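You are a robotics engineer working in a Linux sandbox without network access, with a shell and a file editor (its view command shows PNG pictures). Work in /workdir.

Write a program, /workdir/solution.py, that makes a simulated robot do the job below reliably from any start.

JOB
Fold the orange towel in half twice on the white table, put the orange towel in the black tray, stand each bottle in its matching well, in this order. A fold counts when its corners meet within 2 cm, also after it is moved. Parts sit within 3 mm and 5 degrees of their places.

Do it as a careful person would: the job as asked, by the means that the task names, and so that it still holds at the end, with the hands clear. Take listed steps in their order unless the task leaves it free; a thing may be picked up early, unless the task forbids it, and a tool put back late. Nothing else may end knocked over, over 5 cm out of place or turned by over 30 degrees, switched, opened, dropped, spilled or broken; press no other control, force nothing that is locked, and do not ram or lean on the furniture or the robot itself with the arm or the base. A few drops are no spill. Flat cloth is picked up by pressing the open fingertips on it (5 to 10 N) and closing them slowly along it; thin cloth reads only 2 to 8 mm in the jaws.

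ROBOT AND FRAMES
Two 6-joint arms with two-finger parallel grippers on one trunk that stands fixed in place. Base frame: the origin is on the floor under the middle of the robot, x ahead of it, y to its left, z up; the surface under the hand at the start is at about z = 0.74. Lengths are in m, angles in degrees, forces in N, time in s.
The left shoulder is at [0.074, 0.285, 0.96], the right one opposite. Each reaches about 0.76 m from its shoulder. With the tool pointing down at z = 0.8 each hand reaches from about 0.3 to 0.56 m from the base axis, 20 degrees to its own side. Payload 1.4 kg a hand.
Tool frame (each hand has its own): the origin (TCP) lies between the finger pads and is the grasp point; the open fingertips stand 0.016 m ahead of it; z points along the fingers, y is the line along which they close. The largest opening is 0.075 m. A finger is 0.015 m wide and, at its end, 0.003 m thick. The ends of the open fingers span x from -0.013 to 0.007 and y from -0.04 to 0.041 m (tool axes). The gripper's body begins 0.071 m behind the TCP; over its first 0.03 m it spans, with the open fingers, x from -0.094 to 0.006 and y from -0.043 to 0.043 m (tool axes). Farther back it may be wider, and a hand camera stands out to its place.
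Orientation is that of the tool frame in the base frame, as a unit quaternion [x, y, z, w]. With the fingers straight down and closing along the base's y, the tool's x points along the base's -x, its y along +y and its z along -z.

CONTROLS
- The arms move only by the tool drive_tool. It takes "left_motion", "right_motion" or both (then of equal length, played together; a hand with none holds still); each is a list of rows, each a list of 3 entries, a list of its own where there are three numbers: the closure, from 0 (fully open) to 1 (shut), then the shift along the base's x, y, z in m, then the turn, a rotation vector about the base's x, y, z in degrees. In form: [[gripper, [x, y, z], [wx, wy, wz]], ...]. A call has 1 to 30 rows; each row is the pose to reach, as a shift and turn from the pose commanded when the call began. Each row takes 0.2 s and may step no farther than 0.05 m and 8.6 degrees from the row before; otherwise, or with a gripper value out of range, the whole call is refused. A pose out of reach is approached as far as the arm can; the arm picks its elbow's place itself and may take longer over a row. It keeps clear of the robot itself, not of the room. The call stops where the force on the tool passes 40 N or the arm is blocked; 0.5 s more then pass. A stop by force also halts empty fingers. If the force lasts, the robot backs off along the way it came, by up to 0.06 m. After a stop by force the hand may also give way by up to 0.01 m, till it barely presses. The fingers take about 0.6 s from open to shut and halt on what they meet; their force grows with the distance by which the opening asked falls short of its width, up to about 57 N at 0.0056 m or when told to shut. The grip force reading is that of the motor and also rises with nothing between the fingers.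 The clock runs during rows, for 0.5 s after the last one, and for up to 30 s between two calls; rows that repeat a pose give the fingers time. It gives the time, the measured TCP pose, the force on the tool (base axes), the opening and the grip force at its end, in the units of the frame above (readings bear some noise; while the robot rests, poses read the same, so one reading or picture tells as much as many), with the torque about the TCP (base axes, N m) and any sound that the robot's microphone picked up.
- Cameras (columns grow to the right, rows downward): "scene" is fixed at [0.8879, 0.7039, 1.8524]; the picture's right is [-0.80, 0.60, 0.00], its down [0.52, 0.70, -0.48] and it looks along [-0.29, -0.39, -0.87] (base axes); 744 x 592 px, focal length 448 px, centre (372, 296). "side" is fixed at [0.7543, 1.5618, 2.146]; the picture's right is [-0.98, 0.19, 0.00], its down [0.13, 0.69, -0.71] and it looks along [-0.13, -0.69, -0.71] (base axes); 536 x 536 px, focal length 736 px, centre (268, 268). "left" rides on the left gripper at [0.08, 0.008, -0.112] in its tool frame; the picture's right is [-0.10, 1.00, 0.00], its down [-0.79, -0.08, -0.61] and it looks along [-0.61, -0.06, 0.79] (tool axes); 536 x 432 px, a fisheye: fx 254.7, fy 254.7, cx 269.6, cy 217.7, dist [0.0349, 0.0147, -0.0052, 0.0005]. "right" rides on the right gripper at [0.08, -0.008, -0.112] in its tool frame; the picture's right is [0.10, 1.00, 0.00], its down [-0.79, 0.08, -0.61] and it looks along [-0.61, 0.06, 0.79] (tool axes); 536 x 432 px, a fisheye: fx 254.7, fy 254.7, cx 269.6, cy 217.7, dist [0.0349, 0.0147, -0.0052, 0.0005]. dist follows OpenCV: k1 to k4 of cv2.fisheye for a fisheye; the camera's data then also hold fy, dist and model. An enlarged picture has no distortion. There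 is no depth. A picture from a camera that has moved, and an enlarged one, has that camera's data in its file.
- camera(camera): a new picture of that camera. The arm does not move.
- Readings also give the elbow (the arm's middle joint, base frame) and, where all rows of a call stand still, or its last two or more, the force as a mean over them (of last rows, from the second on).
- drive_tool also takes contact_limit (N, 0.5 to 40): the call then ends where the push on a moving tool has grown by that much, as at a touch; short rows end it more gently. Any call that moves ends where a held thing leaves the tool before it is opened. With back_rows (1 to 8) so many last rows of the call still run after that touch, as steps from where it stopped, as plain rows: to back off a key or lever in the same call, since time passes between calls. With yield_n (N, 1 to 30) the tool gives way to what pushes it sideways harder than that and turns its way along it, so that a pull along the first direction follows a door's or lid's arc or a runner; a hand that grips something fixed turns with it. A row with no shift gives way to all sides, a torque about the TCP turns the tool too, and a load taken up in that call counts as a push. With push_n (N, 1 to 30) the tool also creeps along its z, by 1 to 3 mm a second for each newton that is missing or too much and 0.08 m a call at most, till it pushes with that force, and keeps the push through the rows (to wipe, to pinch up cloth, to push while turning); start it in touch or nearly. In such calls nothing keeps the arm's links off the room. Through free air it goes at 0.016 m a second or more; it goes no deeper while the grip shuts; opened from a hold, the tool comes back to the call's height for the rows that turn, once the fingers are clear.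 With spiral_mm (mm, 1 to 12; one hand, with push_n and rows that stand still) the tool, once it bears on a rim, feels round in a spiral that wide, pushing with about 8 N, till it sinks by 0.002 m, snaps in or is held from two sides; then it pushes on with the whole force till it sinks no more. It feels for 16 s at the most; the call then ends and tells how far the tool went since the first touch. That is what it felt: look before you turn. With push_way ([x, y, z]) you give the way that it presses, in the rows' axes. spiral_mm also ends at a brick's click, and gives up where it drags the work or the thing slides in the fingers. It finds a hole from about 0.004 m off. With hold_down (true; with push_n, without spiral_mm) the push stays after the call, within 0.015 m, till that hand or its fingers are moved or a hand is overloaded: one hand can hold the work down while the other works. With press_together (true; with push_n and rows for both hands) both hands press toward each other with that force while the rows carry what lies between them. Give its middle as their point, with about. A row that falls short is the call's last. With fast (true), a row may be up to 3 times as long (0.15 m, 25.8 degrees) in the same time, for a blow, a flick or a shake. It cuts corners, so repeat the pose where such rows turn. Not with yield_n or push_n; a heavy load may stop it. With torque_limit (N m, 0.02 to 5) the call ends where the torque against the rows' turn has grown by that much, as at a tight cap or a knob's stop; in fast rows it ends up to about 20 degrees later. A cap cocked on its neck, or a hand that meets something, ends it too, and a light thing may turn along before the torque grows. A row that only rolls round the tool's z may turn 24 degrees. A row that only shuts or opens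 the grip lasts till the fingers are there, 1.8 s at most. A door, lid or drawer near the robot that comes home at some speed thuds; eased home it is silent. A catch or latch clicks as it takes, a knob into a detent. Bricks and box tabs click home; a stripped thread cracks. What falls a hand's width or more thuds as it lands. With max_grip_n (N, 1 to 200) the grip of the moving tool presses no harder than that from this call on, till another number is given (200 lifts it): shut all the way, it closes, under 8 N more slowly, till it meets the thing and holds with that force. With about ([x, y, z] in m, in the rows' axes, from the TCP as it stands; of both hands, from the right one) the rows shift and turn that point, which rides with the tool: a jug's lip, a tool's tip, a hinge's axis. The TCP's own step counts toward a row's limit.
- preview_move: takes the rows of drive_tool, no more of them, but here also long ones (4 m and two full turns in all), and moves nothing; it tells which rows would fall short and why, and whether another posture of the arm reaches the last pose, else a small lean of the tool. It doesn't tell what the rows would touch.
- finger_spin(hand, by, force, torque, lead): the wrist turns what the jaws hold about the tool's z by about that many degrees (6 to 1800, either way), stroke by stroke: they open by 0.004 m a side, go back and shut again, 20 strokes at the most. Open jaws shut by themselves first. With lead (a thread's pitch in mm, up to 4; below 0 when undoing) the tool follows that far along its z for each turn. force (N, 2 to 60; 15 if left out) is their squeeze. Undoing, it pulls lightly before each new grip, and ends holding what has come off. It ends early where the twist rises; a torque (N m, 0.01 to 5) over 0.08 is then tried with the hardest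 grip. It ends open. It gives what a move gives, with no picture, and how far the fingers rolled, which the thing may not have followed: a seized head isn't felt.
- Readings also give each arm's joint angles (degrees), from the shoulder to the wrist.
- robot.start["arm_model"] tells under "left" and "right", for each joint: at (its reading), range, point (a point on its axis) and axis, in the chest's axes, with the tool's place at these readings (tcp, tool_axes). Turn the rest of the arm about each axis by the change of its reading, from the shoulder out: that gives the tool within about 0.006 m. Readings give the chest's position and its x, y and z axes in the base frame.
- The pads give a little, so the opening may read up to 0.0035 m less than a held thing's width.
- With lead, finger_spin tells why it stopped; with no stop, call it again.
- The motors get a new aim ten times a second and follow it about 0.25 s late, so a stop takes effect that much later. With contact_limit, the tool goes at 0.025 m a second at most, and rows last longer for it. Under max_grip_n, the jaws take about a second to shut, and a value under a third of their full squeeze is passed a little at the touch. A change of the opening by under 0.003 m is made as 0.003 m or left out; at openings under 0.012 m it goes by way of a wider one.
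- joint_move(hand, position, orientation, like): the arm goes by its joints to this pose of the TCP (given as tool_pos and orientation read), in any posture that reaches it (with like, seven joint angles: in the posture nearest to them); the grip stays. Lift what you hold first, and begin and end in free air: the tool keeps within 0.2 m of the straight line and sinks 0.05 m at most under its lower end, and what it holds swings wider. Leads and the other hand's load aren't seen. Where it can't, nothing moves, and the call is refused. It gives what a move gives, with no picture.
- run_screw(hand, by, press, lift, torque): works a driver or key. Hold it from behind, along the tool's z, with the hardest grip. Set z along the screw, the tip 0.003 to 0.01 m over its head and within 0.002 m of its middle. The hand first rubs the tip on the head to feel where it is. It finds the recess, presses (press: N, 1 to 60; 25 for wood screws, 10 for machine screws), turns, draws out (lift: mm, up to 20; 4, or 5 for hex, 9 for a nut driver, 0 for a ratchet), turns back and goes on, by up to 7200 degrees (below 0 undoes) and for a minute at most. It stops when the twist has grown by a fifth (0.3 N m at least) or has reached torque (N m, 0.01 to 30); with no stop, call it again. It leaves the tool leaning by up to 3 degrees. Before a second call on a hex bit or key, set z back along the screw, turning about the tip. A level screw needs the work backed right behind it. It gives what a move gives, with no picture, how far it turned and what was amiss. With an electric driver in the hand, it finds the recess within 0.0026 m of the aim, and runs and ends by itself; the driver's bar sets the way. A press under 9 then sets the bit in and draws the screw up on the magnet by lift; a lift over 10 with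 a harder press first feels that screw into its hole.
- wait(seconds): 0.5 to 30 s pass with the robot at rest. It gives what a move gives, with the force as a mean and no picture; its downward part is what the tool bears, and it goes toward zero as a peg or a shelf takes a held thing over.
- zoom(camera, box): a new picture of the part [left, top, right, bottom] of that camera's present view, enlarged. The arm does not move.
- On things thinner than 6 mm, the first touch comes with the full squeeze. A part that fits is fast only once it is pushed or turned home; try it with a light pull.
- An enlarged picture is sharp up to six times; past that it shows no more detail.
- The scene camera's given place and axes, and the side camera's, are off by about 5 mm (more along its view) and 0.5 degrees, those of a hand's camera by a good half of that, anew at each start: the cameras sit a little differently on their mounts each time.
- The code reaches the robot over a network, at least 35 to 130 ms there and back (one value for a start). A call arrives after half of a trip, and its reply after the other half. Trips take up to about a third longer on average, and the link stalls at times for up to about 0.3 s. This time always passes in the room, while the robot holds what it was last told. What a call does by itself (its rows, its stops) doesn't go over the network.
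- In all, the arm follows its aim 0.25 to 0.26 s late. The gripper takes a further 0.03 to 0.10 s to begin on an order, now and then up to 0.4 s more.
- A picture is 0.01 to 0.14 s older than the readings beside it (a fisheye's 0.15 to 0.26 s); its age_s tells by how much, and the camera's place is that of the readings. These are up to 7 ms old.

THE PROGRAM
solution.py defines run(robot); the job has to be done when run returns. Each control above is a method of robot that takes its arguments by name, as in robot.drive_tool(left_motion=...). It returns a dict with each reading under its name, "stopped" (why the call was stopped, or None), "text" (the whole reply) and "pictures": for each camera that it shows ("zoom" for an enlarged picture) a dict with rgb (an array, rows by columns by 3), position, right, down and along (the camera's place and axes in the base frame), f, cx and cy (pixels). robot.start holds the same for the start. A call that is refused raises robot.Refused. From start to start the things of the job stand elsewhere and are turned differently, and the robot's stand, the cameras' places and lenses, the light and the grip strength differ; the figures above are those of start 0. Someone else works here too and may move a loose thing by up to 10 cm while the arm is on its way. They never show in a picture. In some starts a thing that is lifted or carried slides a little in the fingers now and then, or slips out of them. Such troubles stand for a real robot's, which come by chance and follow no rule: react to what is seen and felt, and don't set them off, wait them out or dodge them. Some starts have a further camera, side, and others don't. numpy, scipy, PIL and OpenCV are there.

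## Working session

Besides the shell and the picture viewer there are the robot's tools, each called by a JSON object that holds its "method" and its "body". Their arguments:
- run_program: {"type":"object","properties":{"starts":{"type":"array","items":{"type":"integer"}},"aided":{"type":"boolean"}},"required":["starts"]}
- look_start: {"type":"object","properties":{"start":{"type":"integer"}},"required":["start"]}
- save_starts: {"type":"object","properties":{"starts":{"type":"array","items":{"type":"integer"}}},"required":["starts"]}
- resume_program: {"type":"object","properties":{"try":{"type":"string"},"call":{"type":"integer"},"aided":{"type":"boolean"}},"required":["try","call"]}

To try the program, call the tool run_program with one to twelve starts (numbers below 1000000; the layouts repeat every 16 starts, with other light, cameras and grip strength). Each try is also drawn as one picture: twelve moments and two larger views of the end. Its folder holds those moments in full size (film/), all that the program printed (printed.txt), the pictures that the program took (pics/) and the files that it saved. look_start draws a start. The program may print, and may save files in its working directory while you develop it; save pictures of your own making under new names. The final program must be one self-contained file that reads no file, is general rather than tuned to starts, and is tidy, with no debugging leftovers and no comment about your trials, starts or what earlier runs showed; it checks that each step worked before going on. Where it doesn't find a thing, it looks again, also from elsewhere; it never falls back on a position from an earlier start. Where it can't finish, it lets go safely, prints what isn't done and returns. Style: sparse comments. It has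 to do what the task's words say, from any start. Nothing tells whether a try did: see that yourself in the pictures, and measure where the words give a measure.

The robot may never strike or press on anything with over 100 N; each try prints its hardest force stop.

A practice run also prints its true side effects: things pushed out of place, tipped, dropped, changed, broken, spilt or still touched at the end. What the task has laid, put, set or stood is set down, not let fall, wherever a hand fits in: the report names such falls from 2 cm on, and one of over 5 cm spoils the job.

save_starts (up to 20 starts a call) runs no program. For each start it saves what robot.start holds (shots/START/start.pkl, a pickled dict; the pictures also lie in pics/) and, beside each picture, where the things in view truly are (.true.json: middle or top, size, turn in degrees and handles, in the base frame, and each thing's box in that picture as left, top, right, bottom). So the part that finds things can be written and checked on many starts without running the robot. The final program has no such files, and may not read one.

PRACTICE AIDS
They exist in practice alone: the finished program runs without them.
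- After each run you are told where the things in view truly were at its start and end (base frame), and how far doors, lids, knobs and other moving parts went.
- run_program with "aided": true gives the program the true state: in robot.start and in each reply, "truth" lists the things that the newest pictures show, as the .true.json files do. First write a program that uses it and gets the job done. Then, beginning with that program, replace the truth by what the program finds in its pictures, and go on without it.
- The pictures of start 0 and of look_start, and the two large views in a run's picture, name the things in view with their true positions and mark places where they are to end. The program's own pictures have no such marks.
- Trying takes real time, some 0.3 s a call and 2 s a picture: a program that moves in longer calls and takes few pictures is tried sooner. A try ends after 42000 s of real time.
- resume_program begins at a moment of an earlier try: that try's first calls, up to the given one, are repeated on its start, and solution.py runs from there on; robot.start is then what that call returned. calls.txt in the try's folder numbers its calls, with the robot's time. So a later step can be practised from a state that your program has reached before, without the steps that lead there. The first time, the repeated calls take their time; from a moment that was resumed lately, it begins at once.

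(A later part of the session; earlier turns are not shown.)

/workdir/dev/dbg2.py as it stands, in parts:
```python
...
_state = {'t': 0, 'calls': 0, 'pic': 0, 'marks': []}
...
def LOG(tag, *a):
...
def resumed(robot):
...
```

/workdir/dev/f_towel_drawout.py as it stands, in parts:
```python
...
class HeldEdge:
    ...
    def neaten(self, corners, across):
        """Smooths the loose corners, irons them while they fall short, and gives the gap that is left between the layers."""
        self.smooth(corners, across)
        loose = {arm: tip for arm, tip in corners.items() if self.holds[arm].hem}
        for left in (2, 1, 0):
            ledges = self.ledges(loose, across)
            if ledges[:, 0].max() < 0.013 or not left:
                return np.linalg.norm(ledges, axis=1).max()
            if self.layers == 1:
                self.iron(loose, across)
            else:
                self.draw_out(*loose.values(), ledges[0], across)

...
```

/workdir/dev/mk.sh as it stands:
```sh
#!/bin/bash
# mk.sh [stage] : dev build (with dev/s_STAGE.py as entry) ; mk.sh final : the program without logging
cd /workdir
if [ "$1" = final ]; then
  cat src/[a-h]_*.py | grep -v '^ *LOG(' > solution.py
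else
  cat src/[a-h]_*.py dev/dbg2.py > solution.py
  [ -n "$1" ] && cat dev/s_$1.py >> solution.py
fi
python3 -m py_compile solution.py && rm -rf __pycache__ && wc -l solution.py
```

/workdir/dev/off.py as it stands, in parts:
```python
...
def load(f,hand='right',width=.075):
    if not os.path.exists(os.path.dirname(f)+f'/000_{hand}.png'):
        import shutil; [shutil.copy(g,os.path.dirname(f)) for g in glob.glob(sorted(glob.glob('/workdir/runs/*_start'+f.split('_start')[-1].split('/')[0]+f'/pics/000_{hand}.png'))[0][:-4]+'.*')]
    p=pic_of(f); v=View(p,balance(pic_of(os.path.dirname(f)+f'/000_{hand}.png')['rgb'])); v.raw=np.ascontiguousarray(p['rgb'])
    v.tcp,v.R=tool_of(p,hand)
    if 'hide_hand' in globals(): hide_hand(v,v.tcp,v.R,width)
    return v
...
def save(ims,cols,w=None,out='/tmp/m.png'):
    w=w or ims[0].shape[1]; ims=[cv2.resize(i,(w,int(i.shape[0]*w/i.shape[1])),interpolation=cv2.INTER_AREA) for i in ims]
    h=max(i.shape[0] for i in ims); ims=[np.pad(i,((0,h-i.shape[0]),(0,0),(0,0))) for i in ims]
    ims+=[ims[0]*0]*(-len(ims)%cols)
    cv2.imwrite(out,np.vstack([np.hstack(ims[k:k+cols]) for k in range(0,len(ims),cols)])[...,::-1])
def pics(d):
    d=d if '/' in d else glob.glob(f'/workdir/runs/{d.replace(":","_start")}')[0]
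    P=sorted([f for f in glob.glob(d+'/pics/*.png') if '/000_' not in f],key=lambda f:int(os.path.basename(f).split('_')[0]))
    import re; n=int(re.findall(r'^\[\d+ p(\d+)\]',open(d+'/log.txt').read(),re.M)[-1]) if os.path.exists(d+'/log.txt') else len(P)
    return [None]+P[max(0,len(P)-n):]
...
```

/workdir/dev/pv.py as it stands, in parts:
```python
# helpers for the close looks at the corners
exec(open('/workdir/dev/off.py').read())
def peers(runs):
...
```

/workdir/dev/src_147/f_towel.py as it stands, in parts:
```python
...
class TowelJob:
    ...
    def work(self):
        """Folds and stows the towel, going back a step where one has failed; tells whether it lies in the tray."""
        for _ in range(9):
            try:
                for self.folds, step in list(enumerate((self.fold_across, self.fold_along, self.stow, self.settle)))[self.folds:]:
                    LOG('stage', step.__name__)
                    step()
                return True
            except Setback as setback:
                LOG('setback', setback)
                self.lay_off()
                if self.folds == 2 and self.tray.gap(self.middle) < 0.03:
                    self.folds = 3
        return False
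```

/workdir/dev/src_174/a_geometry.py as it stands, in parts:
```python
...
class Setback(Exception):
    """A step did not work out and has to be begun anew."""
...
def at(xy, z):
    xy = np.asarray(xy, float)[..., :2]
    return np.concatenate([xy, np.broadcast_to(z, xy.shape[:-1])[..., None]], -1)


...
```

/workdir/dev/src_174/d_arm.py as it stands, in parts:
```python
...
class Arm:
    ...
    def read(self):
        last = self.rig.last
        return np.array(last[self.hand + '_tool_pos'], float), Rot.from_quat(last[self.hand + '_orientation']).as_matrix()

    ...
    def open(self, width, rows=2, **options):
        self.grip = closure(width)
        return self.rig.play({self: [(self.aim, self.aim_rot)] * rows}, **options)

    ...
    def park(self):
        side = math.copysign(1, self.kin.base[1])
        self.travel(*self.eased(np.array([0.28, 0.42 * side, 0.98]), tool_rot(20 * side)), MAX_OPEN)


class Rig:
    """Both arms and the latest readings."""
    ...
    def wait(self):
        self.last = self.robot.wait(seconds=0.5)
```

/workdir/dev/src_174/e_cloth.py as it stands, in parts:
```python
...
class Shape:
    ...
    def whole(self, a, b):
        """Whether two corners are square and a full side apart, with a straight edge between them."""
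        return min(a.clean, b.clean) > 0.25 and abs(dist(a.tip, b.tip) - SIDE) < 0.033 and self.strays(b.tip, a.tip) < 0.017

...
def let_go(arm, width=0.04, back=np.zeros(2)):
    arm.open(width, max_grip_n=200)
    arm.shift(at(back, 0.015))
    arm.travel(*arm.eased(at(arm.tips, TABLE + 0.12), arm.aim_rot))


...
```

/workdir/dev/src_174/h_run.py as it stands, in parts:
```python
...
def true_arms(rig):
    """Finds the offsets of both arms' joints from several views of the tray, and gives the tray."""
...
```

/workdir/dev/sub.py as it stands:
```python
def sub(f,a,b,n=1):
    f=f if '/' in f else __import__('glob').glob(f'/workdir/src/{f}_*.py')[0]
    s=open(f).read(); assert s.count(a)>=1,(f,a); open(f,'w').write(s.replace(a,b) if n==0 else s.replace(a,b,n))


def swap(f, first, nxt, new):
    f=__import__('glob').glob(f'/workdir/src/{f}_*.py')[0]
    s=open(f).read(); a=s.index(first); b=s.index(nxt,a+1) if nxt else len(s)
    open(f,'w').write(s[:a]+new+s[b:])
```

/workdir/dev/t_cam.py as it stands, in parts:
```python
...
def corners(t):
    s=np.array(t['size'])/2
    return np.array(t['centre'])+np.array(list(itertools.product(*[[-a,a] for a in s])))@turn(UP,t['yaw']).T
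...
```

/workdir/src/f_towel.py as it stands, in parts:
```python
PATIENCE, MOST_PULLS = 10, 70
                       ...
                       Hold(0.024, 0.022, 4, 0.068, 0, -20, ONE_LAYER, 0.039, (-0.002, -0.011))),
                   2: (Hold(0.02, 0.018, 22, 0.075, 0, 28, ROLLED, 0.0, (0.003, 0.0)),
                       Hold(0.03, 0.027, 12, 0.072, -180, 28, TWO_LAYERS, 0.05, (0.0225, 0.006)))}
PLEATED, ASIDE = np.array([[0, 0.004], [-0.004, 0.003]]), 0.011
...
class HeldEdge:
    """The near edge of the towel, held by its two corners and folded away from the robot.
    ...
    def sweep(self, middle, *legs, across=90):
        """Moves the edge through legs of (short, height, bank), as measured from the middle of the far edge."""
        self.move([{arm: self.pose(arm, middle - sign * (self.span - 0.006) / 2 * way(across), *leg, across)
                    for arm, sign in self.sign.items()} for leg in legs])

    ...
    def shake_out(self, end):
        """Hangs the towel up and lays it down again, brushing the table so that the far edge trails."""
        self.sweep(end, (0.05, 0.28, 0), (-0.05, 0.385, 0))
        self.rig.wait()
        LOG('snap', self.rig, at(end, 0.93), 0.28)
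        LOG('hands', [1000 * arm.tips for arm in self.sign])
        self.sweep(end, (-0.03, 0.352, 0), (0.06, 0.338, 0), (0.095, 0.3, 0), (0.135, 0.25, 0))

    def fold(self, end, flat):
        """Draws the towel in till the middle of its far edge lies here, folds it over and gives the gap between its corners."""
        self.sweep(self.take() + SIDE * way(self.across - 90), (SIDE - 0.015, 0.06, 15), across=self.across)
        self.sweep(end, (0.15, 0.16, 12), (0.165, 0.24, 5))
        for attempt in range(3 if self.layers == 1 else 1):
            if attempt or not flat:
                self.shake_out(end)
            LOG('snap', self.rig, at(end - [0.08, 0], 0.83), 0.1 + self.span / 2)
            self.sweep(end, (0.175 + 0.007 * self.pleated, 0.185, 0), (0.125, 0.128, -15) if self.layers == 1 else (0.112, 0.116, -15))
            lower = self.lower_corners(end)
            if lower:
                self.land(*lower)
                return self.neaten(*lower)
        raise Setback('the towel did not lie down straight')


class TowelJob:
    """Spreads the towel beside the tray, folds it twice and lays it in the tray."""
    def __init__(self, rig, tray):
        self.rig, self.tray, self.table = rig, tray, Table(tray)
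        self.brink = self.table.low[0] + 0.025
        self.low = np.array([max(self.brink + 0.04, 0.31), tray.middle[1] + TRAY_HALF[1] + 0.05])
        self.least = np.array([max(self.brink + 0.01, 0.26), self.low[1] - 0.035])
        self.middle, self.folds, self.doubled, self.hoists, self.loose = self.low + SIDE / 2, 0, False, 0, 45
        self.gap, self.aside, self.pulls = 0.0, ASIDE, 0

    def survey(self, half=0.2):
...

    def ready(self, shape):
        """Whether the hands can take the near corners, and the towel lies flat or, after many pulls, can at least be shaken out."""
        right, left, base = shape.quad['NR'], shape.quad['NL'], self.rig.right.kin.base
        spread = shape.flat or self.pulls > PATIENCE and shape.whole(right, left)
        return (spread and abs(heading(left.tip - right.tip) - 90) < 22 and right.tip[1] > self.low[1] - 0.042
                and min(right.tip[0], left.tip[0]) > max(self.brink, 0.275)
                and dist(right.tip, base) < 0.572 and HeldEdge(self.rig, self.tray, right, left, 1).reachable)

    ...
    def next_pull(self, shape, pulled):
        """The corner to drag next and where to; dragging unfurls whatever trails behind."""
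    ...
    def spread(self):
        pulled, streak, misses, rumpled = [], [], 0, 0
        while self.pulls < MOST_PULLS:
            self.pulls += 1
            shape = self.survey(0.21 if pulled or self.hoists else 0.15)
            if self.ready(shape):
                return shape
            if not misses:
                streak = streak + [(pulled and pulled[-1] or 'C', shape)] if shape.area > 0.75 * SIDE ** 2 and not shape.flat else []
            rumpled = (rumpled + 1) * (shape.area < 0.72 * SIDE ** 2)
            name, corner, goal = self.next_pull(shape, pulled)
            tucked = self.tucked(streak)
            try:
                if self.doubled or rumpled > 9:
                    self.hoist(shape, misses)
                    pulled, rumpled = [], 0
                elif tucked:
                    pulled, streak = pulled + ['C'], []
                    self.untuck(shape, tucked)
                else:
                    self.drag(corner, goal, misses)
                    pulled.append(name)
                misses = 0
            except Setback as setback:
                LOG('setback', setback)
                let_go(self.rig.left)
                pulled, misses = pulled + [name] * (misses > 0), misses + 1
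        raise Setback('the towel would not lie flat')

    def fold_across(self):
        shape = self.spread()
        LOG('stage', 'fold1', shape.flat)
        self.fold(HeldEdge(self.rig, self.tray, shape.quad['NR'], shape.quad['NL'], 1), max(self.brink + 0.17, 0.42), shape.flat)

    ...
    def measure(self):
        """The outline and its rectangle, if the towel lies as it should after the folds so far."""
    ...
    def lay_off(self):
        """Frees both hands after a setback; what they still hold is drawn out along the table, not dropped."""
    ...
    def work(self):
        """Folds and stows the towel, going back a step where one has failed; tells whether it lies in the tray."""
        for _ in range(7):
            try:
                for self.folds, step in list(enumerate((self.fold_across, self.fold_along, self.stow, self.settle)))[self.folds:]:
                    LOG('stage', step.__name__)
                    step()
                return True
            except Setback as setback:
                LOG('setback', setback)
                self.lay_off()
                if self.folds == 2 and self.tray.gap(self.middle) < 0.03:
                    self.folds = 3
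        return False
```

```bash
cd /workdir && python3 - <<'E'
exec(open('dev/sub.py').read())
sub('f','''TWO_LAYERS, 0.05, (0.0225, 0.006)))}''','''TWO_LAYERS, 0.05, (0.0205, 0.009)))}''')
sub('f','''ROLLED, 0.0, (0.003, 0.0)),''','''ROLLED, 0.0, (0.003, 0.002)),''')
sub('f','''    def fold(self, end, flat):
        """Draws the towel in till the middle of its far edge lies here, folds it over and gives the gap between its corners."""
''','''    def turn_over(self, end):
        """Hangs the towel up and lays it down the other way round, so that its free edge becomes the near one."""
        self.sweep(end, (0.11, 0.28, 0), (0.15, 0.385, 0))
        self.rig.wait()
        LOG('snap', self.rig, at(end - [0.12, 0], 0.93), 0.28)
        self.sweep(end, (0.14, 0.352, 0), (0.06, 0.338, 0), (0.025, 0.3, 0), (-0.015, 0.25, 0), (-0.09, 0.14, 0), (-0.14, 0.03, 10))
        LOG('snap', self.rig, at(end, 0.77), 0.28)
        for arm in self.sign:
            let_go(arm)

    def fold(self, end, flat):
        """Draws the towel in till the middle of its far edge lies here, folds it over and gives the gap between its corners.

        On a towel that did not lie flat, a thick grip may be a corner that is turned under.
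        """
''')
sub('f','''        for attempt in range(3 if self.layers == 1 else 1):
''','''        doubtful = not flat and any(arm.width > 0.007 for arm in self.sign)
        LOG('widths', [arm.width for arm in self.sign])
        for attempt in range(0 if doubtful else 3 - self.layers):
''')
sub('f','''        raise Setback('the towel did not lie down straight')
''','''        if self.layers == 1:
            self.turn_over(end)
        raise Setback('the towel did not lie down straight')
''')
sub('f','''    def ready(self, shape):
        """Whether the hands can take the near corners, and the towel lies flat or, after many pulls, can at least be shaken out."""
''','''    def ready(self, shape, stubborn):
        """Whether the hands can take the near corners, and the towel lies flat or, where pulls do not help, can be shaken out."""
''')
sub('f','''shape.flat or self.pulls > PATIENCE and shape.whole(right, left)''','''shape.flat or stubborn and shape.whole(right, left)''')
sub('f','''            if self.ready(shape):
                return shape
''','')
sub('f','''            name, corner, goal = self.next_pull(shape, pulled)
            tucked = self.tucked(streak)
''','''            tucked = self.tucked(streak)
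            self.stubborn |= bool(tucked) or self.pulls > PATIENCE
            if self.ready(shape):
                return shape
            name, corner, goal = self.next_pull(shape, pulled)
''')
sub('f','def ready(self, shape, stubborn):','def ready(self, shape):')
sub('f','shape.flat or stubborn and','shape.flat or self.stubborn and')
sub('f','''        self.gap, self.aside, self.pulls = 0.0, ASIDE, 0
''','''        self.gap, self.aside, self.pulls, self.stubborn = 0.0, ASIDE, 0, False
''')
sub('f','''        for _ in range(7):
            try:
                for self.folds''','''        for _ in range(9):
            try:
                for self.folds''')
E
cat > dev/s_to.py <<'E'


def stage(robot):
    rig, tray = resumed(robot)
    job = TowelJob(rig, tray)
    job.stubborn = True
    _state['most'] = 330
    for _ in range(3):
        try:
            job.fold_across()
            job.folds = 1
            job.measure()
            return
        except Setback as setback:
            LOG('setback', setback)
            job.lay_off()
E
bash dev/mk.sh to; sed -n '130,140p' runs/177_start321/calls.txt | cut -c1-100
```

```text
2264 solution.py
130 204.0 s drive_tool
131 204.8 s drive_tool
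132 206.2 s drive_tool
133 210.3 s drive_tool
134 211.4 s wait
135 211.6 s camera
136 215.3 s drive_tool
137 216.4 s drive_tool
138 217.5 s wait
139 217.6 s camera
140 218.6 s drive_tool
```

{"method": "resume_program", "body": {"try": "177_start321", "call": 135, "aided": true}}

```text
start 321: the program ran to its end; ended at 493 s after 203 calls; force stops 0; side effects: none; picture: runs/178_start321/film.png
truly, at the start (base frame, m): orange towel middle [0.506, 0.284, 0.761], its own corners [[0.497, 0.341, 0.743], [0.38, 0.297, 0.743], [0.609, 0.182, 0.745], [0.541, 0.387, 0.744]], 31% lying open; white table top [0.6, 0.065, 0.74], turned -90.0 degrees; black tray top [0.42, -0.158, 0.744], turned -90.0 degrees; glaze bottle middle [0.331, -0.355, 0.795], turned 174.0 degrees; polish bottle middle [0.449, -0.423, 0.795], turned 26.0 degrees; sealant bottle middle [0.375, -0.418, 0.79], turned -113.0 degrees; compound bottle middle [0.449, -0.331, 0.79], turned 153.0 degrees; wax bottle middle [0.698, -0.322, 0.785], turned 121.0 degrees; black tray middle [0.42, -0.125, 0.755], turned -90.0 degrees; timing belt middle [0.48, -0.785, 0.751], turned 0.0 degrees
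truly, at the end (base frame, m): orange towel middle [0.32, 0.244, 0.746], its own corners [[0.402, 0.416, 0.751], [0.404, 0.062, 0.757], [0.402, 0.07, 0.745], [0.4, 0.427, 0.743]], 53% lying open; white table top [0.6, 0.065, 0.74], turned -90.0 degrees; black tray top [0.42, -0.158, 0.744], turned -90.0 degrees; glaze bottle middle [0.331, -0.355, 0.795], turned 174.0 degrees; polish bottle middle [0.449, -0.423, 0.795], turned 26.0 degrees; sealant bottle middle [0.375, -0.418, 0.79], turned -113.0 degrees; compound bottle middle [0.449, -0.331, 0.79], turned 153.0 degrees; wax bottle middle [0.698, -0.322, 0.785], turned 121.0 degrees; black tray middle [0.42, -0.125, 0.755], turned -90.0 degrees
```

```bash
cd /workdir && grep -vE 'raw|touch|hover|shut' runs/178_start321/log.txt | cut -c1-170; cat > dev/sn.py <<'E'
# sn.py RUN:START [regex] : pictures at the log lines that match
exec(open('/workdir/dev/off.py').read())
import re
ims=[]
for a in sys.argv[2:]:
    d=glob.glob('/workdir/runs/'+a.replace(':','_start'))[0]; P=pics(a)
    for i in sorted({int(n) for n in re.findall(r'^\[\d+ p(\d+)\] (?:%s)'%sys.argv[1],open(d+'/log.txt').read(),re.M)})[int(os.environ.get('A',0)):int(os.environ.get('B',99))]:
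        im=np.ascontiguousarray(cv2.resize(cv2.imread(P[i])[...,::-1],(300,240),interpolation=cv2.INTER_AREA))
        ims.append(cv2.putText(im,a.split(':')[1]+':'+str(i),(3,15),0,.5,(0,0,255),2))
save(ims,int(os.environ.get('COLS',5)))
E
B=10 python3 dev/sn.py 'snap|shape' 178:321
```

```text
[3 p1] mount left [-3.5 -0.5  2.8] 1.0000
[3 p1] shape 0.8854 0.0000 (((387 470) (308 126) (666 128) (666 478)) 0.9300)
[3 p1] stage fold1 False
[20 p4] held right 0.0044
[36 p7] held left 0.0068
[36 p7] insets (0.0256 0.0211) 0.3596 82.1624 (15.6372 -1.9953)
[37 p8] snap (637 120 749) (-305 2 21) (634 478 743) (-261 -18 22)
[39 p8] widths (0.0044 0.0065)
[42 p9] snap (478 118 778) (-22 -30 303) (474 468 827) (-13 -49 264)
[42 p9] hands ([ 461.7  101.7 1090. ] [ 462.2  406.2 1088.2])
[44 p10] snap (419 120 749) (-123 -34 215) (322 463 743) (-21 -45 214)
[47 p11] lower right [0.436  0.0741] (([0.4185 0.1177] 1.0000))
[49 p12] lower left [0.436  0.4311] ()
[52 p13] snap (474 119 774) (-16 -29 303) (462 470 824) (-4 -49 265)
[52 p13] hands ([ 463.7  104.  1087. ] [ 458.9  408.4 1086.8])
[54 p14] snap (415 112 748) (-120 -27 215) (324 456 743) (-23 -40 213)
[57 p15] lower right [0.436  0.0741] (([0.4121 0.1082] 1.0000))
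[59 p16] lower left [0.436  0.4311] ()
[62 p17] snap (312 109 773) (-36 -26 309) (296 460 815) (-20 -45 270)
[64 p18] snap (321 121 743) (203 -33 27) (410 462 743) (125 -40 26)
[70 p18] setback the towel did not lie down straight
[81 p19] shape 0.5838 0.0000 (((564 421) (518 82) (321 121) (410 462)) 0.5700)
[81 p19] stage fold1 False
[98 p22] held right 0.0051
[109 p24] held left 0.0133
[109 p24] insets (0.0258 0.0214) 0.3494 75.1910 (15.5222 -2.0914)
[110 p25] snap (518 82 750) (-172 37 19) (535 431 749) (-120 14 10)
[112 p25] widths (0.0051 0.0133)
[115 p26] snap (309 85 779) (-29 3 307) (306 436 781) (-36 -9 307)
[117 p27] snap (315 80 743) (209 13 29) (324 437 743) (205 -3 29)
[123 p27] setback the towel did not lie down straight
[134 p28] shape 0.7205 0.0000 (((324 437) (315 80) (516 86) (529 440)) 0.6800)
[134 p28] stage fold1 False
[146 p30] held right 0.0048
[162 p33] held left 0.0044
[162 p33] insets (0.0242 0.0218) 0.3510 88.7130 (3.2845 -1.9489)
[163 p34] snap (340 81 768) (197 4 2) (340 418 765) (194 12 2)
[165 p34] widths (0.0048 0.0044)
[168 p35] snap (493 87 781) (-37 1 294) (490 439 783) (-33 -13 309)
[168 p35] hands ([ 462.3  100.8 1085.4] [ 459.5  405.1 1089.8])
[170 p36] snap (398 75 747) (-103 7 213) (403 428 743) (-104 -5 213)
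[173 p37] lower right [0.436  0.0741] (([0.3986 0.0726] 1.0000))
[175 p38] lower left [0.436  0.4311] (([0.3977 0.424 ] 1.0000))
[175 p38] edge 0.3514 90.1507
[179 p39] lower right [ 1.8 -1.4] [-1.1 -5.7 -3.4]
[181 p40] lower left [-0.4  3.7] [-0.1506 -0.0646 -0.3691]
[182 p40] tips (([-47.9   9.6  10.7] 0.0044 -19 3) ([-51.3 -32.7  13.1] 0.0041 -30 -2))
[183 p41] snap (402 74 748) (-47 -11 7) (401 430 743) (-49 -15 13)
[186 p42] snap (402 71 745) (1 -8 14) (399 429 743) (1 -12 8)
[192 p43] gap [0.5 0. ] ((402 70 745) (2 -8 12) (400 427 743) (2 -11 8))
[195 p44] gap [ 0.5 10. ] ((402 70 745) (2 -8 12) (400 427 743) (2 -11 8))
[201 p46] shape 0.5248 0.0304 (((402 416) (404 62) (402 70) (400 427)) 0.5300)
[201 p46] oblong (0.1857 0.3915) 0.9202 90.8937
[202 p47] snap (402 70 745) (2 -8 12) (400 427 743) (2 -11 8)
[202 p47] end 492.4000
```

View /tmp/m.png

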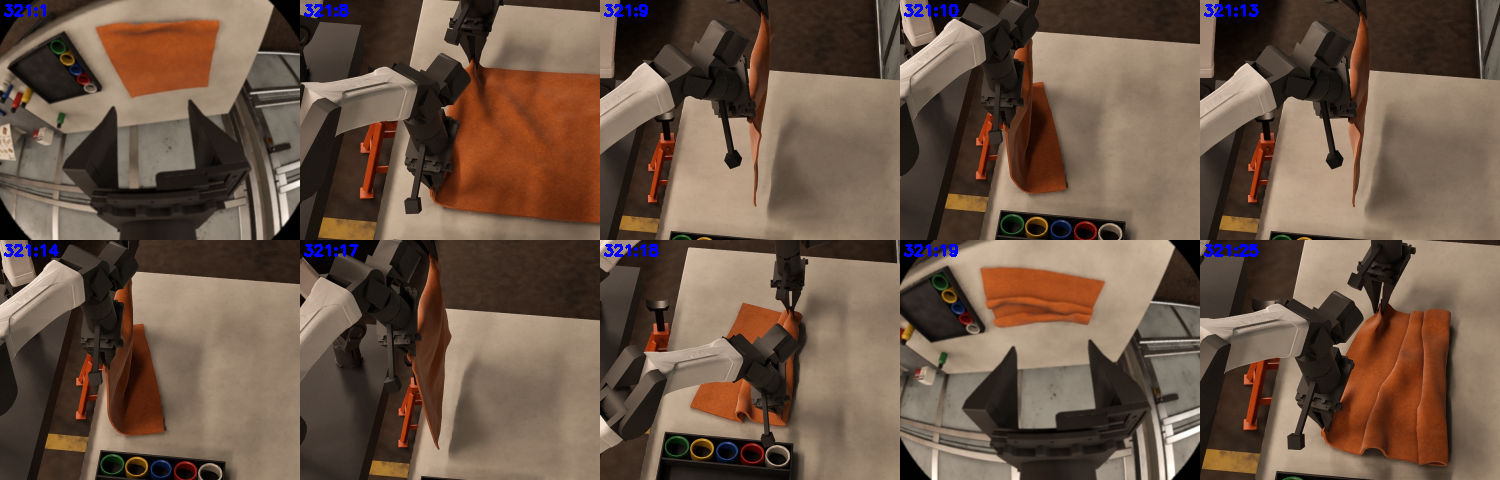

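```bash
cd /workdir && python3 - <<'E'
exec(open('dev/sub.py').read())
sub('f','(0.05, 0.28, 0), (-0.05, 0.385, 0))','(0.03, 0.28, 0), (-0.07, 0.385, 0))')
sub('f','(-0.03, 0.352, 0), (0.06, 0.338, 0), (0.095, 0.3, 0), (0.135, 0.25, 0))','(-0.05, 0.352, 0), (0.025, 0.338, 0), (0.06, 0.3, 0), (0.11, 0.25, 0), (0.165, 0.24, 5))')
E
cat > dev/s_tw4.py <<'E'


_fold = HeldEdge.fold
HeldEdge.fold = lambda self, end, flat: _fold(self, end, self.layers == 2)


def stage(robot):
    rig = Rig(robot)
    _state['most'] = 460
    job = TowelJob(rig, true_arms(rig))
    job.stubborn = True
    job.work()
    rig.right.park()
E
bash dev/mk.sh tw4
```

```text
2261 solution.py
```

{"method": "run_program", "body": {"starts": [332,333,334,335,336,338,340,341,344,345,346,347], "aided": true}}

```text
start 332: the program ran to its end; ended at 436 s after 303 calls; force stops 0; side effects: none; picture: runs/179_start332/film.png
truly, at the start (base frame, m): orange towel middle [0.568, 0.34, 0.758], its own corners [[0.517, 0.393, 0.743], [0.452, 0.284, 0.743], [0.734, 0.286, 0.746], [0.581, 0.444, 0.743]], 36% lying open; white table top [0.65, 0.115, 0.74], turned -90.0 degrees; black tray top [0.47, -0.108, 0.744], turned -90.0 degrees; glaze bottle middle [0.397, -0.325, 0.795], turned 175.0 degrees; polish bottle middle [0.549, -0.28, 0.795], turned -102.0 degrees; sealant bottle middle [0.729, -0.203, 0.79], turned 67.0 degrees; compound bottle middle [0.321, -0.295, 0.79], turned -160.0 degrees; wax bottle middle [0.527, -0.355, 0.785], turned 179.0 degrees; black tray middle [0.47, -0.075, 0.755], turned -90.0 degrees; timing belt middle [0.53, -0.735, 0.751], turned 0.0 degrees
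truly, at the end (base frame, m): orange towel middle [0.469, -0.109, 0.756], its own corners [[0.389, -0.019, 0.761], [0.383, -0.021, 0.756], [0.383, -0.021, 0.751], [0.386, -0.035, 0.767]], 26% lying open; white table top [0.65, 0.115, 0.74], turned -90.0 degrees; black tray top [0.47, -0.108, 0.744], turned -90.0 degrees; glaze bottle middle [0.397, -0.325, 0.795], turned 175.0 degrees; polish bottle middle [0.549, -0.28, 0.795], turned -102.0 degrees; sealant bottle middle [0.729, -0.203, 0.79], turned 67.0 degrees; compound bottle middle [0.321, -0.295, 0.79], turned -160.0 degrees; wax bottle middle [0.527, -0.355, 0.785], turned 179.0 degrees

start 333: the program ran to its end; ended at 449 s after 283 calls; force stops 0; side effects: none; picture: runs/179_start333/film.png
truly, at the start (base frame, m): orange towel middle [0.463, 0.168, 0.761], its own corners [[0.446, 0.237, 0.743], [0.363, 0.152, 0.743], [0.596, 0.103, 0.743], [0.467, 0.261, 0.757]], 29% lying open; white table top [0.65, 0.015, 0.74], turned -90.0 degrees; black tray top [0.47, -0.208, 0.744], turned -90.0 degrees; glaze bottle middle [0.339, -0.383, 0.795], turned 102.0 degrees; polish bottle middle [0.507, -0.378, 0.795], turned -86.0 degrees; sealant bottle middle [0.317, -0.462, 0.79], turned 25.0 degrees; compound bottle middle [0.4, -0.479, 0.79], turned -57.0 degrees; wax bottle middle [0.639, -0.391, 0.785], turned -43.0 degrees; black tray middle [0.47, -0.175, 0.755], turned -90.0 degrees
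truly, at the end (base frame, m): orange towel middle [0.466, -0.212, 0.757], its own corners [[0.362, -0.157, 0.763], [0.36, -0.157, 0.75], [0.378, -0.136, 0.752], [0.373, -0.14, 0.748]], 26% lying open; white table top [0.65, 0.015, 0.74], turned -90.0 degrees; black tray top [0.47, -0.208, 0.744], turned -90.0 degrees; glaze bottle middle [0.339, -0.383, 0.795], turned 102.0 degrees; polish bottle middle [0.507, -0.378, 0.795], turned -86.0 degrees; sealant bottle middle [0.317, -0.462, 0.79], turned 25.0 degrees; compound bottle middle [0.4, -0.479, 0.79], turned -57.0 degrees; wax bottle middle [0.639, -0.391, 0.785], turned -43.0 degrees; black tray middle [0.47, -0.175, 0.755], turned -90.0 degrees

start 334: the program ran to its end; ended at 489 s after 326 calls; force stops 0; side effects: none; picture: runs/179_start334/film.png
truly, at the start (base frame, m): orange towel middle [0.505, 0.301, 0.761], its own corners [[0.462, 0.36, 0.743], [0.394, 0.252, 0.743], [0.676, 0.253, 0.745], [0.519, 0.42, 0.744]], 30% lying open; white table top [0.65, 0.115, 0.74], turned -90.0 degrees; black tray top [0.47, -0.108, 0.744], turned -90.0 degrees; glaze bottle middle [0.437, -0.388, 0.795], turned -154.0 degrees; polish bottle middle [0.514, -0.387, 0.795], turned -126.0 degrees; sealant bottle middle [0.534, -0.306, 0.79], turned -42.0 degrees; compound bottle middle [0.339, -0.334, 0.79], turned 60.0 degrees; wax bottle middle [0.788, -0.207, 0.785], turned 98.0 degrees; black tray middle [0.47, -0.075, 0.755], turned -90.0 degrees; timing belt middle [0.53, -0.735, 0.751], turned 0.0 degrees
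truly, at the end (base frame, m): orange towel middle [0.483, -0.089, 0.756], its own corners [[0.401, 0.01, 0.749], [0.424, 0.011, 0.753], [0.423, 0.004, 0.747], [0.404, -0.005, 0.763]], 27% lying open; white table top [0.65, 0.115, 0.74], turned -90.0 degrees; black tray top [0.486, -0.093, 0.744], turned -96.0 degrees; glaze bottle middle [0.437, -0.388, 0.795], turned -154.0 degrees; polish bottle middle [0.514, -0.387, 0.795], turned -126.0 degrees; sealant bottle middle [0.534, -0.306, 0.79], turned -42.0 degrees; compound bottle middle [0.339, -0.334, 0.79], turned 60.0 degrees; wax bottle middle [0.788, -0.207, 0.785], turned 98.0 degrees

start 335: the program ran to its end; ended at 451 s after 297 calls; force stops 0; side effects: none; picture: runs/179_start335/film.png
truly, at the start (base frame, m): orange towel middle [0.442, 0.337, 0.759], its own corners [[0.431, 0.39, 0.743], [0.325, 0.319, 0.743], [0.594, 0.226, 0.747], [0.461, 0.445, 0.745]], 34% lying open; white table top [0.55, 0.115, 0.74], turned -90.0 degrees; black tray top [0.37, -0.108, 0.744], turned -90.0 degrees; glaze bottle middle [0.284, -0.402, 0.795], turned 40.0 degrees; polish bottle middle [0.578, -0.117, 0.795], turned 149.0 degrees; sealant bottle middle [0.736, -0.26, 0.79], turned 174.0 degrees; compound bottle middle [0.405, -0.394, 0.79], turned 57.0 degrees; wax bottle middle [0.394, -0.316, 0.785], turned 118.0 degrees; black tray middle [0.37, -0.075, 0.755], turned -90.0 degrees
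truly, at the end (base frame, m): orange towel middle [0.373, -0.103, 0.757], its own corners [[0.3, -0.006, 0.759], [0.296, -0.011, 0.754], [0.298, -0.014, 0.748], [0.298, -0.016, 0.767]], 26% lying open; white table top [0.55, 0.115, 0.74], turned -90.0 degrees; black tray top [0.37, -0.108, 0.744], turned -90.0 degrees; glaze bottle middle [0.284, -0.402, 0.795], turned 40.0 degrees; polish bottle middle [0.578, -0.117, 0.795], turned 149.0 degrees; sealant bottle middle [0.736, -0.26, 0.79], turned 174.0 degrees; compound bottle middle [0.405, -0.394, 0.79], turned 57.0 degrees; wax bottle middle [0.394, -0.316, 0.785], turned 118.0 degrees; timing belt middle [0.43, -0.735, 0.751], turned 0.0 degrees; black tray middle [0.37, -0.075, 0.755], turned -90.0 degrees

start 336: the program ran to its end; ended at 460 s after 307 calls; force stops 0; side effects: none; picture: runs/179_start336/film.png
truly, at the start (base frame, m): orange towel middle [0.423, 0.229, 0.76], its own corners [[0.398, 0.278, 0.743], [0.293, 0.218, 0.743], [0.557, 0.095, 0.746], [0.434, 0.325, 0.747]], 35% lying open; white table top [0.55, 0.065, 0.74], turned -90.0 degrees; black tray top [0.37, -0.158, 0.744], turned -90.0 degrees; glaze bottle middle [0.266, -0.332, 0.795], turned 4.0 degrees; polish bottle middle [0.383, -0.345, 0.795], turned -53.0 degrees; sealant bottle middle [0.661, -0.224, 0.79], turned -32.0 degrees; compound bottle middle [0.274, -0.435, 0.79], turned 103.0 degrees; wax bottle middle [0.682, -0.352, 0.785], turned -171.0 degrees; black tray middle [0.37, -0.125, 0.755], turned -90.0 degrees
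truly, at the end (base frame, m): orange towel middle [0.366, -0.15, 0.756], its own corners [[0.28, -0.063, 0.759], [0.284, -0.071, 0.769], [0.286, -0.071, 0.747], [0.285, -0.061, 0.753]], 26% lying open; white table top [0.55, 0.065, 0.74], turned -90.0 degrees; black tray top [0.37, -0.158, 0.744], turned -90.0 degrees; glaze bottle middle [0.266, -0.332, 0.795], turned 4.0 degrees; polish bottle middle [0.383, -0.345, 0.795], turned -53.0 degrees; sealant bottle middle [0.661, -0.224, 0.79], turned -32.0 degrees; compound bottle middle [0.274, -0.435, 0.79], turned 103.0 degrees; wax bottle middle [0.682, -0.352, 0.785], turned -171.0 degrees; black tray middle [0.37, -0.125, 0.755], turned -90.0 degrees

start 338: the program ran to its end; ended at 598 s after 420 calls; force stops 0; side effects: none; picture: runs/179_start338/film.png
truly, at the start (base frame, m): orange towel middle [0.401, 0.299, 0.761], its own corners [[0.381, 0.376, 0.743], [0.305, 0.28, 0.743], [0.555, 0.202, 0.746], [0.42, 0.399, 0.753]], 31% lying open; white table top [0.5, 0.165, 0.74], turned -90.0 degrees; black tray top [0.32, -0.058, 0.744], turned -90.0 degrees; glaze bottle middle [0.23, -0.24, 0.795], turned -153.0 degrees; polish bottle middle [0.319, -0.304, 0.795], turned 35.0 degrees; sealant bottle middle [0.592, -0.2, 0.79], turned -62.0 degrees; compound bottle middle [0.459, -0.337, 0.79], turned 74.0 degrees; wax bottle middle [0.611, -0.043, 0.785], turned -3.0 degrees; black tray middle [0.32, -0.025, 0.755], turned -90.0 degrees
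truly, at the end (base frame, m): orange towel middle [0.324, -0.045, 0.756], its own corners [[0.244, 0.049, 0.758], [0.248, 0.047, 0.753], [0.242, 0.037, 0.749], [0.242, 0.04, 0.767]], 26% lying open; white table top [0.5, 0.165, 0.74], turned -90.0 degrees; black tray top [0.32, -0.058, 0.744], turned -90.0 degrees; glaze bottle middle [0.23, -0.24, 0.795], turned -153.0 degrees; polish bottle middle [0.319, -0.304, 0.795], turned 35.0 degrees; sealant bottle middle [0.592, -0.2, 0.79], turned -62.0 degrees; compound bottle middle [0.459, -0.337, 0.79], turned 74.0 degrees; wax bottle middle [0.611, -0.043, 0.785], turned -3.0 degrees; timing belt middle [0.38, -0.685, 0.751], turned 0.0 degrees
truly, parts that move: brown kit box lid flap turns from 90 (shut) to 0 (open) degrees: 0 at the start, 0 to 0 on the way, 0 at the end

start 340: the program ran to its end; ended at 712 s after 455 calls; force stops 1, the hardest at 40 N; side effects: none; picture: runs/179_start340/film.png
truly, at the start (base frame, m): orange towel middle [0.543, 0.242, 0.76], its own corners [[0.516, 0.29, 0.743], [0.416, 0.228, 0.743], [0.679, 0.143, 0.745], [0.58, 0.362, 0.744]], 34% lying open; white table top [0.65, 0.015, 0.74], turned -90.0 degrees; black tray top [0.47, -0.208, 0.744], turned -90.0 degrees; glaze bottle middle [0.37, -0.38, 0.795], turned -150.0 degrees; polish bottle middle [0.534, -0.501, 0.795], turned -34.0 degrees; sealant bottle middle [0.709, -0.353, 0.79], turned -66.0 degrees; compound bottle middle [0.383, -0.514, 0.79], turned -171.0 degrees; wax bottle middle [0.491, -0.424, 0.785], turned 53.0 degrees; black tray middle [0.47, -0.175, 0.755], turned -90.0 degrees
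truly, at the end (base frame, m): orange towel middle [0.474, -0.204, 0.756], its own corners [[0.394, -0.116, 0.761], [0.391, -0.113, 0.756], [0.389, -0.115, 0.75], [0.398, -0.126, 0.77]], 26% lying open; white table top [0.65, 0.015, 0.74], turned -90.0 degrees; black tray top [0.47, -0.208, 0.744], turned -90.0 degrees; glaze bottle middle [0.37, -0.38, 0.795], turned -150.0 degrees; polish bottle middle [0.534, -0.501, 0.795], turned -34.0 degrees; sealant bottle middle [0.709, -0.353, 0.79], turned -66.0 degrees; compound bottle middle [0.383, -0.514, 0.79], turned -171.0 degrees; wax bottle middle [0.491, -0.424, 0.785], turned 53.0 degrees; black tray middle [0.47, -0.175, 0.755], turned -90.0 degrees

start 341: the program ran to its end; ended at 650 s after 460 calls; force stops 0; side effects: none; picture: runs/179_start341/film.png
truly, at the start (base frame, m): orange towel middle [0.368, 0.237, 0.761], its own corners [[0.336, 0.307, 0.743], [0.25, 0.215, 0.743], [0.524, 0.147, 0.746], [0.393, 0.35, 0.746]], 30% lying open; white table top [0.5, 0.015, 0.74], turned -90.0 degrees; black tray top [0.32, -0.208, 0.744], turned -90.0 degrees; glaze bottle middle [0.297, -0.411, 0.795], turned -22.0 degrees; polish bottle middle [0.202, -0.494, 0.795], turned -43.0 degrees; sealant bottle middle [0.614, -0.326, 0.79], turned 104.0 degrees; compound bottle middle [0.535, -0.355, 0.79], turned 24.0 degrees; wax bottle middle [0.464, -0.414, 0.785], turned -92.0 degrees; black tray middle [0.32, -0.175, 0.755], turned -90.0 degrees; timing belt middle [0.38, -0.835, 0.751], turned 0.0 degrees
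truly, at the end (base frame, m): orange towel middle [0.271, -0.309, 0.774], its own corners [[0.198, -0.224, 0.756], [0.202, -0.212, 0.747], [0.2, -0.219, 0.743], [0.201, -0.231, 0.773]], 24% lying open; white table top [0.5, 0.015, 0.74], turned -90.0 degrees; black tray top [0.311, -0.459, 0.744], turned -85.0 degrees; glaze bottle middle [0.302, -0.603, 0.795], turned -28.0 degrees; polish bottle middle [0.2, -0.611, 0.795], turned -28.0 degrees; sealant bottle middle [0.614, -0.326, 0.79], turned 104.0 degrees; compound bottle middle [0.535, -0.355, 0.79], turned 24.0 degrees; wax bottle middle [0.471, -0.587, 0.785], turned -85.0 degrees; black tray middle [0.308, -0.427, 0.755], turned -85.0 degrees

start 344: the program ran to its end; ended at 588 s after 389 calls; force stops 0; side effects: none; picture: runs/179_start344/film.png
truly, at the start (base frame, m): orange towel middle [0.514, 0.331, 0.757], its own corners [[0.42, 0.381, 0.743], [0.425, 0.267, 0.743], [0.696, 0.282, 0.746], [0.507, 0.446, 0.744]], 37% lying open; white table top [0.6, 0.165, 0.74], turned -90.0 degrees; black tray top [0.42, -0.058, 0.744], turned -90.0 degrees; glaze bottle middle [0.317, -0.303, 0.795], turned -42.0 degrees; polish bottle middle [0.559, -0.305, 0.795], turned 73.0 degrees; sealant bottle middle [0.497, -0.231, 0.79], turned 166.0 degrees; compound bottle middle [0.666, -0.306, 0.79], turned -68.0 degrees; wax bottle middle [0.35, -0.231, 0.785], turned 157.0 degrees; black tray middle [0.42, -0.025, 0.755], turned -90.0 degrees; timing belt middle [0.48, -0.685, 0.751], turned 0.0 degrees
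truly, at the end (base frame, m): orange towel middle [0.439, -0.053, 0.756], its own corners [[0.369, 0.043, 0.747], [0.38, 0.048, 0.752], [0.367, 0.047, 0.752], [0.36, 0.033, 0.768]], 27% lying open; white table top [0.6, 0.165, 0.74], turned -90.0 degrees; black tray top [0.438, -0.055, 0.744], turned -93.0 degrees; glaze bottle middle [0.317, -0.303, 0.795], turned -42.0 degrees; polish bottle middle [0.559, -0.305, 0.795], turned 73.0 degrees; sealant bottle middle [0.497, -0.231, 0.79], turned 166.0 degrees; compound bottle middle [0.666, -0.306, 0.79], turned -68.0 degrees; wax bottle middle [0.35, -0.231, 0.785], turned 157.0 degrees; timing belt middle [0.48, -0.685, 0.751], turned 0.0 degrees

start 345: the program ran to its end; ended at 684 s after 432 calls; force stops 0; side effects: none; picture: runs/179_start345/film.png
truly, at the start (base frame, m): orange towel middle [0.547, 0.208, 0.759], its own corners [[0.536, 0.275, 0.744], [0.444, 0.196, 0.743], [0.683, 0.078, 0.745], [0.569, 0.313, 0.745]], 33% lying open; white table top [0.65, 0.015, 0.74], turned -90.0 degrees; black tray top [0.47, -0.208, 0.744], turned -90.0 degrees; glaze bottle middle [0.366, -0.401, 0.795], turned -32.0 degrees; polish bottle middle [0.578, -0.475, 0.795], turned -21.0 degrees; sealant bottle middle [0.5, -0.46, 0.79], turned -180.0 degrees; compound bottle middle [0.461, -0.383, 0.79], turned -35.0 degrees; wax bottle middle [0.689, -0.463, 0.785], turned 178.0 degrees; black tray middle [0.47, -0.175, 0.755], turned -90.0 degrees
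truly, at the end (base frame, m): orange towel middle [0.484, -0.204, 0.756], its own corners [[0.416, -0.102, 0.758], [0.418, -0.103, 0.753], [0.413, -0.108, 0.748], [0.424, -0.112, 0.769]], 25% lying open; white table top [0.65, 0.015, 0.74], turned -90.0 degrees; black tray top [0.47, -0.208, 0.744], turned -90.0 degrees; glaze bottle middle [0.366, -0.401, 0.795], turned -32.0 degrees; polish bottle middle [0.578, -0.475, 0.795], turned -21.0 degrees; sealant bottle middle [0.5, -0.46, 0.79], turned -180.0 degrees; compound bottle middle [0.461, -0.383, 0.79], turned -35.0 degrees; wax bottle middle [0.689, -0.463, 0.785], turned 178.0 degrees; black tray middle [0.47, -0.175, 0.755], turned -90.0 degrees

start 346: the program ran to its end; ended at 644 s after 460 calls; force stops 0; side effects: pk towel is still touched; picture: runs/179_start346/film.png
truly, at the start (base frame, m): orange towel middle [0.391, 0.441, 0.758], its own corners [[0.297, 0.494, 0.743], [0.282, 0.376, 0.743], [0.572, 0.387, 0.745], [0.384, 0.566, 0.743]], 36% lying open; white table top [0.5, 0.165, 0.74], turned -90.0 degrees; black tray top [0.32, -0.058, 0.744], turned -90.0 degrees; glaze bottle middle [0.537, -0.105, 0.795], turned 32.0 degrees; polish bottle middle [0.228, -0.286, 0.795], turned -157.0 degrees; sealant bottle middle [0.314, -0.278, 0.79], turned -179.0 degrees; compound bottle middle [0.374, -0.335, 0.79], turned 69.0 degrees; wax bottle middle [0.691, -0.154, 0.785], turned -141.0 degrees; timing belt middle [0.38, -0.685, 0.751], turned 0.0 degrees; black tray middle [0.32, -0.025, 0.755], turned -90.0 degrees; brown kit box lid flap middle [0.335, -0.791, 0.741], turned to 0.0 degrees (shut 90.0, open 0.0); brown kit box lid middle [0.335, -0.897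, 0.741], turned to 0.0 degrees (shut 90.0, open 0.0); brown kit box left lid wing middle [0.224, -0.893, 0.741], turned to 0.0 degrees (shut 90.0, open 0.0); brown kit box right lid wing middle [0.445, -0.893, 0.741], turned to 0.0 degrees (shut 90.0, open 0.0)
truly, at the end (base frame, m): orange towel middle [0.525, 0.378, 0.745], its own corners [[0.738, 0.241, 0.749], [0.388, 0.19, 0.743], [0.32, 0.522, 0.767], [0.644, 0.585, 0.748]], 92% lying open; white table top [0.5, 0.165, 0.74], turned -90.0 degrees; black tray top [0.32, -0.058, 0.744], turned -90.0 degrees; glaze bottle middle [0.537, -0.105, 0.795], turned 32.0 degrees; polish bottle middle [0.228, -0.286, 0.795], turned -157.0 degrees; sealant bottle middle [0.314, -0.278, 0.79], turned -179.0 degrees; compound bottle middle [0.374, -0.335, 0.79], turned 69.0 degrees; wax bottle middle [0.691, -0.154, 0.785], turned -141.0 degrees; black tray middle [0.32, -0.025, 0.755], turned -90.0 degrees; timing belt middle [0.38, -0.685, 0.751], turned 0.0 degrees
truly, parts that move: brown kit box lid flap turns from 90 (shut) to 0 (open) degrees: 0 at the start, 0 to 0 on the way, 0 at the end; brown kit box lid turns from 90 (shut) to 0 (open) degrees: 0 at the start, 0 to 0 on the way, 0 at the end; brown kit box left lid wing turns from 90 (shut) to 0 (open) degrees: 0 at the start, 0 to 0 on the way, 0 at the end; brown kit box right lid wing turns from 90 (shut) to 0 (open) degrees: 0 at the start, 0 to 0 on the way, 0 at the end

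start 347: the program ran to its end; ended at 425 s after 281 calls; force stops 0; side effects: none; picture: runs/179_start347/film.png
truly, at the start (base frame, m): orange towel middle [0.482, 0.33, 0.759], its own corners [[0.441, 0.406, 0.744], [0.368, 0.296, 0.743], [0.646, 0.242, 0.745], [0.479, 0.433, 0.747]], 32% lying open; white table top [0.65, 0.115, 0.74], turned -90.0 degrees; black tray top [0.47, -0.108, 0.744], turned -90.0 degrees; glaze bottle middle [0.496, -0.403, 0.795], turned -163.0 degrees; polish bottle middle [0.49, -0.294, 0.795], turned -110.0 degrees; sealant bottle middle [0.338, -0.301, 0.79], turned 148.0 degrees; compound bottle middle [0.413, -0.314, 0.79], turned 54.0 degrees; wax bottle middle [0.42, -0.432, 0.785], turned 91.0 degrees; black tray middle [0.47, -0.075, 0.755], turned -90.0 degrees; timing belt middle [0.53, -0.735, 0.751], turned 0.0 degrees; brown kit box lid flap middle [0.485, -0.841, 0.741], turned to 0.0 degrees (shut 90.0, open 0.0); brown kit box left lid wing middle [0.374, -0.943, 0.741], turned to 0.0 degrees (shut 90.0, open 0.0)
truly, at the end (base frame, m): orange towel middle [0.467, -0.093, 0.756], its own corners [[0.388, -0.002, 0.758], [0.388, -0.002, 0.751], [0.383, -0.012, 0.747], [0.389, -0.014, 0.769]], 26% lying open; white table top [0.65, 0.115, 0.74], turned -90.0 degrees; black tray top [0.47, -0.108, 0.744], turned -90.0 degrees; glaze bottle middle [0.496, -0.403, 0.795], turned -163.0 degrees; polish bottle middle [0.49, -0.294, 0.795], turned -110.0 degrees; sealant bottle middle [0.338, -0.301, 0.79], turned 148.0 degrees; compound bottle middle [0.413, -0.314, 0.79], turned 54.0 degrees; wax bottle middle [0.42, -0.432, 0.785], turned 91.0 degrees
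truly, parts that move: brown kit box lid flap turns from 90 (shut) to 0 (open) degrees: 0 at the start, 0 to 0 on the way, 0 at the end; brown kit box left lid wing turns from 90 (shut) to 0 (open) degrees: 0 at the start, 0 to 0 on the way, 0 at the end
```

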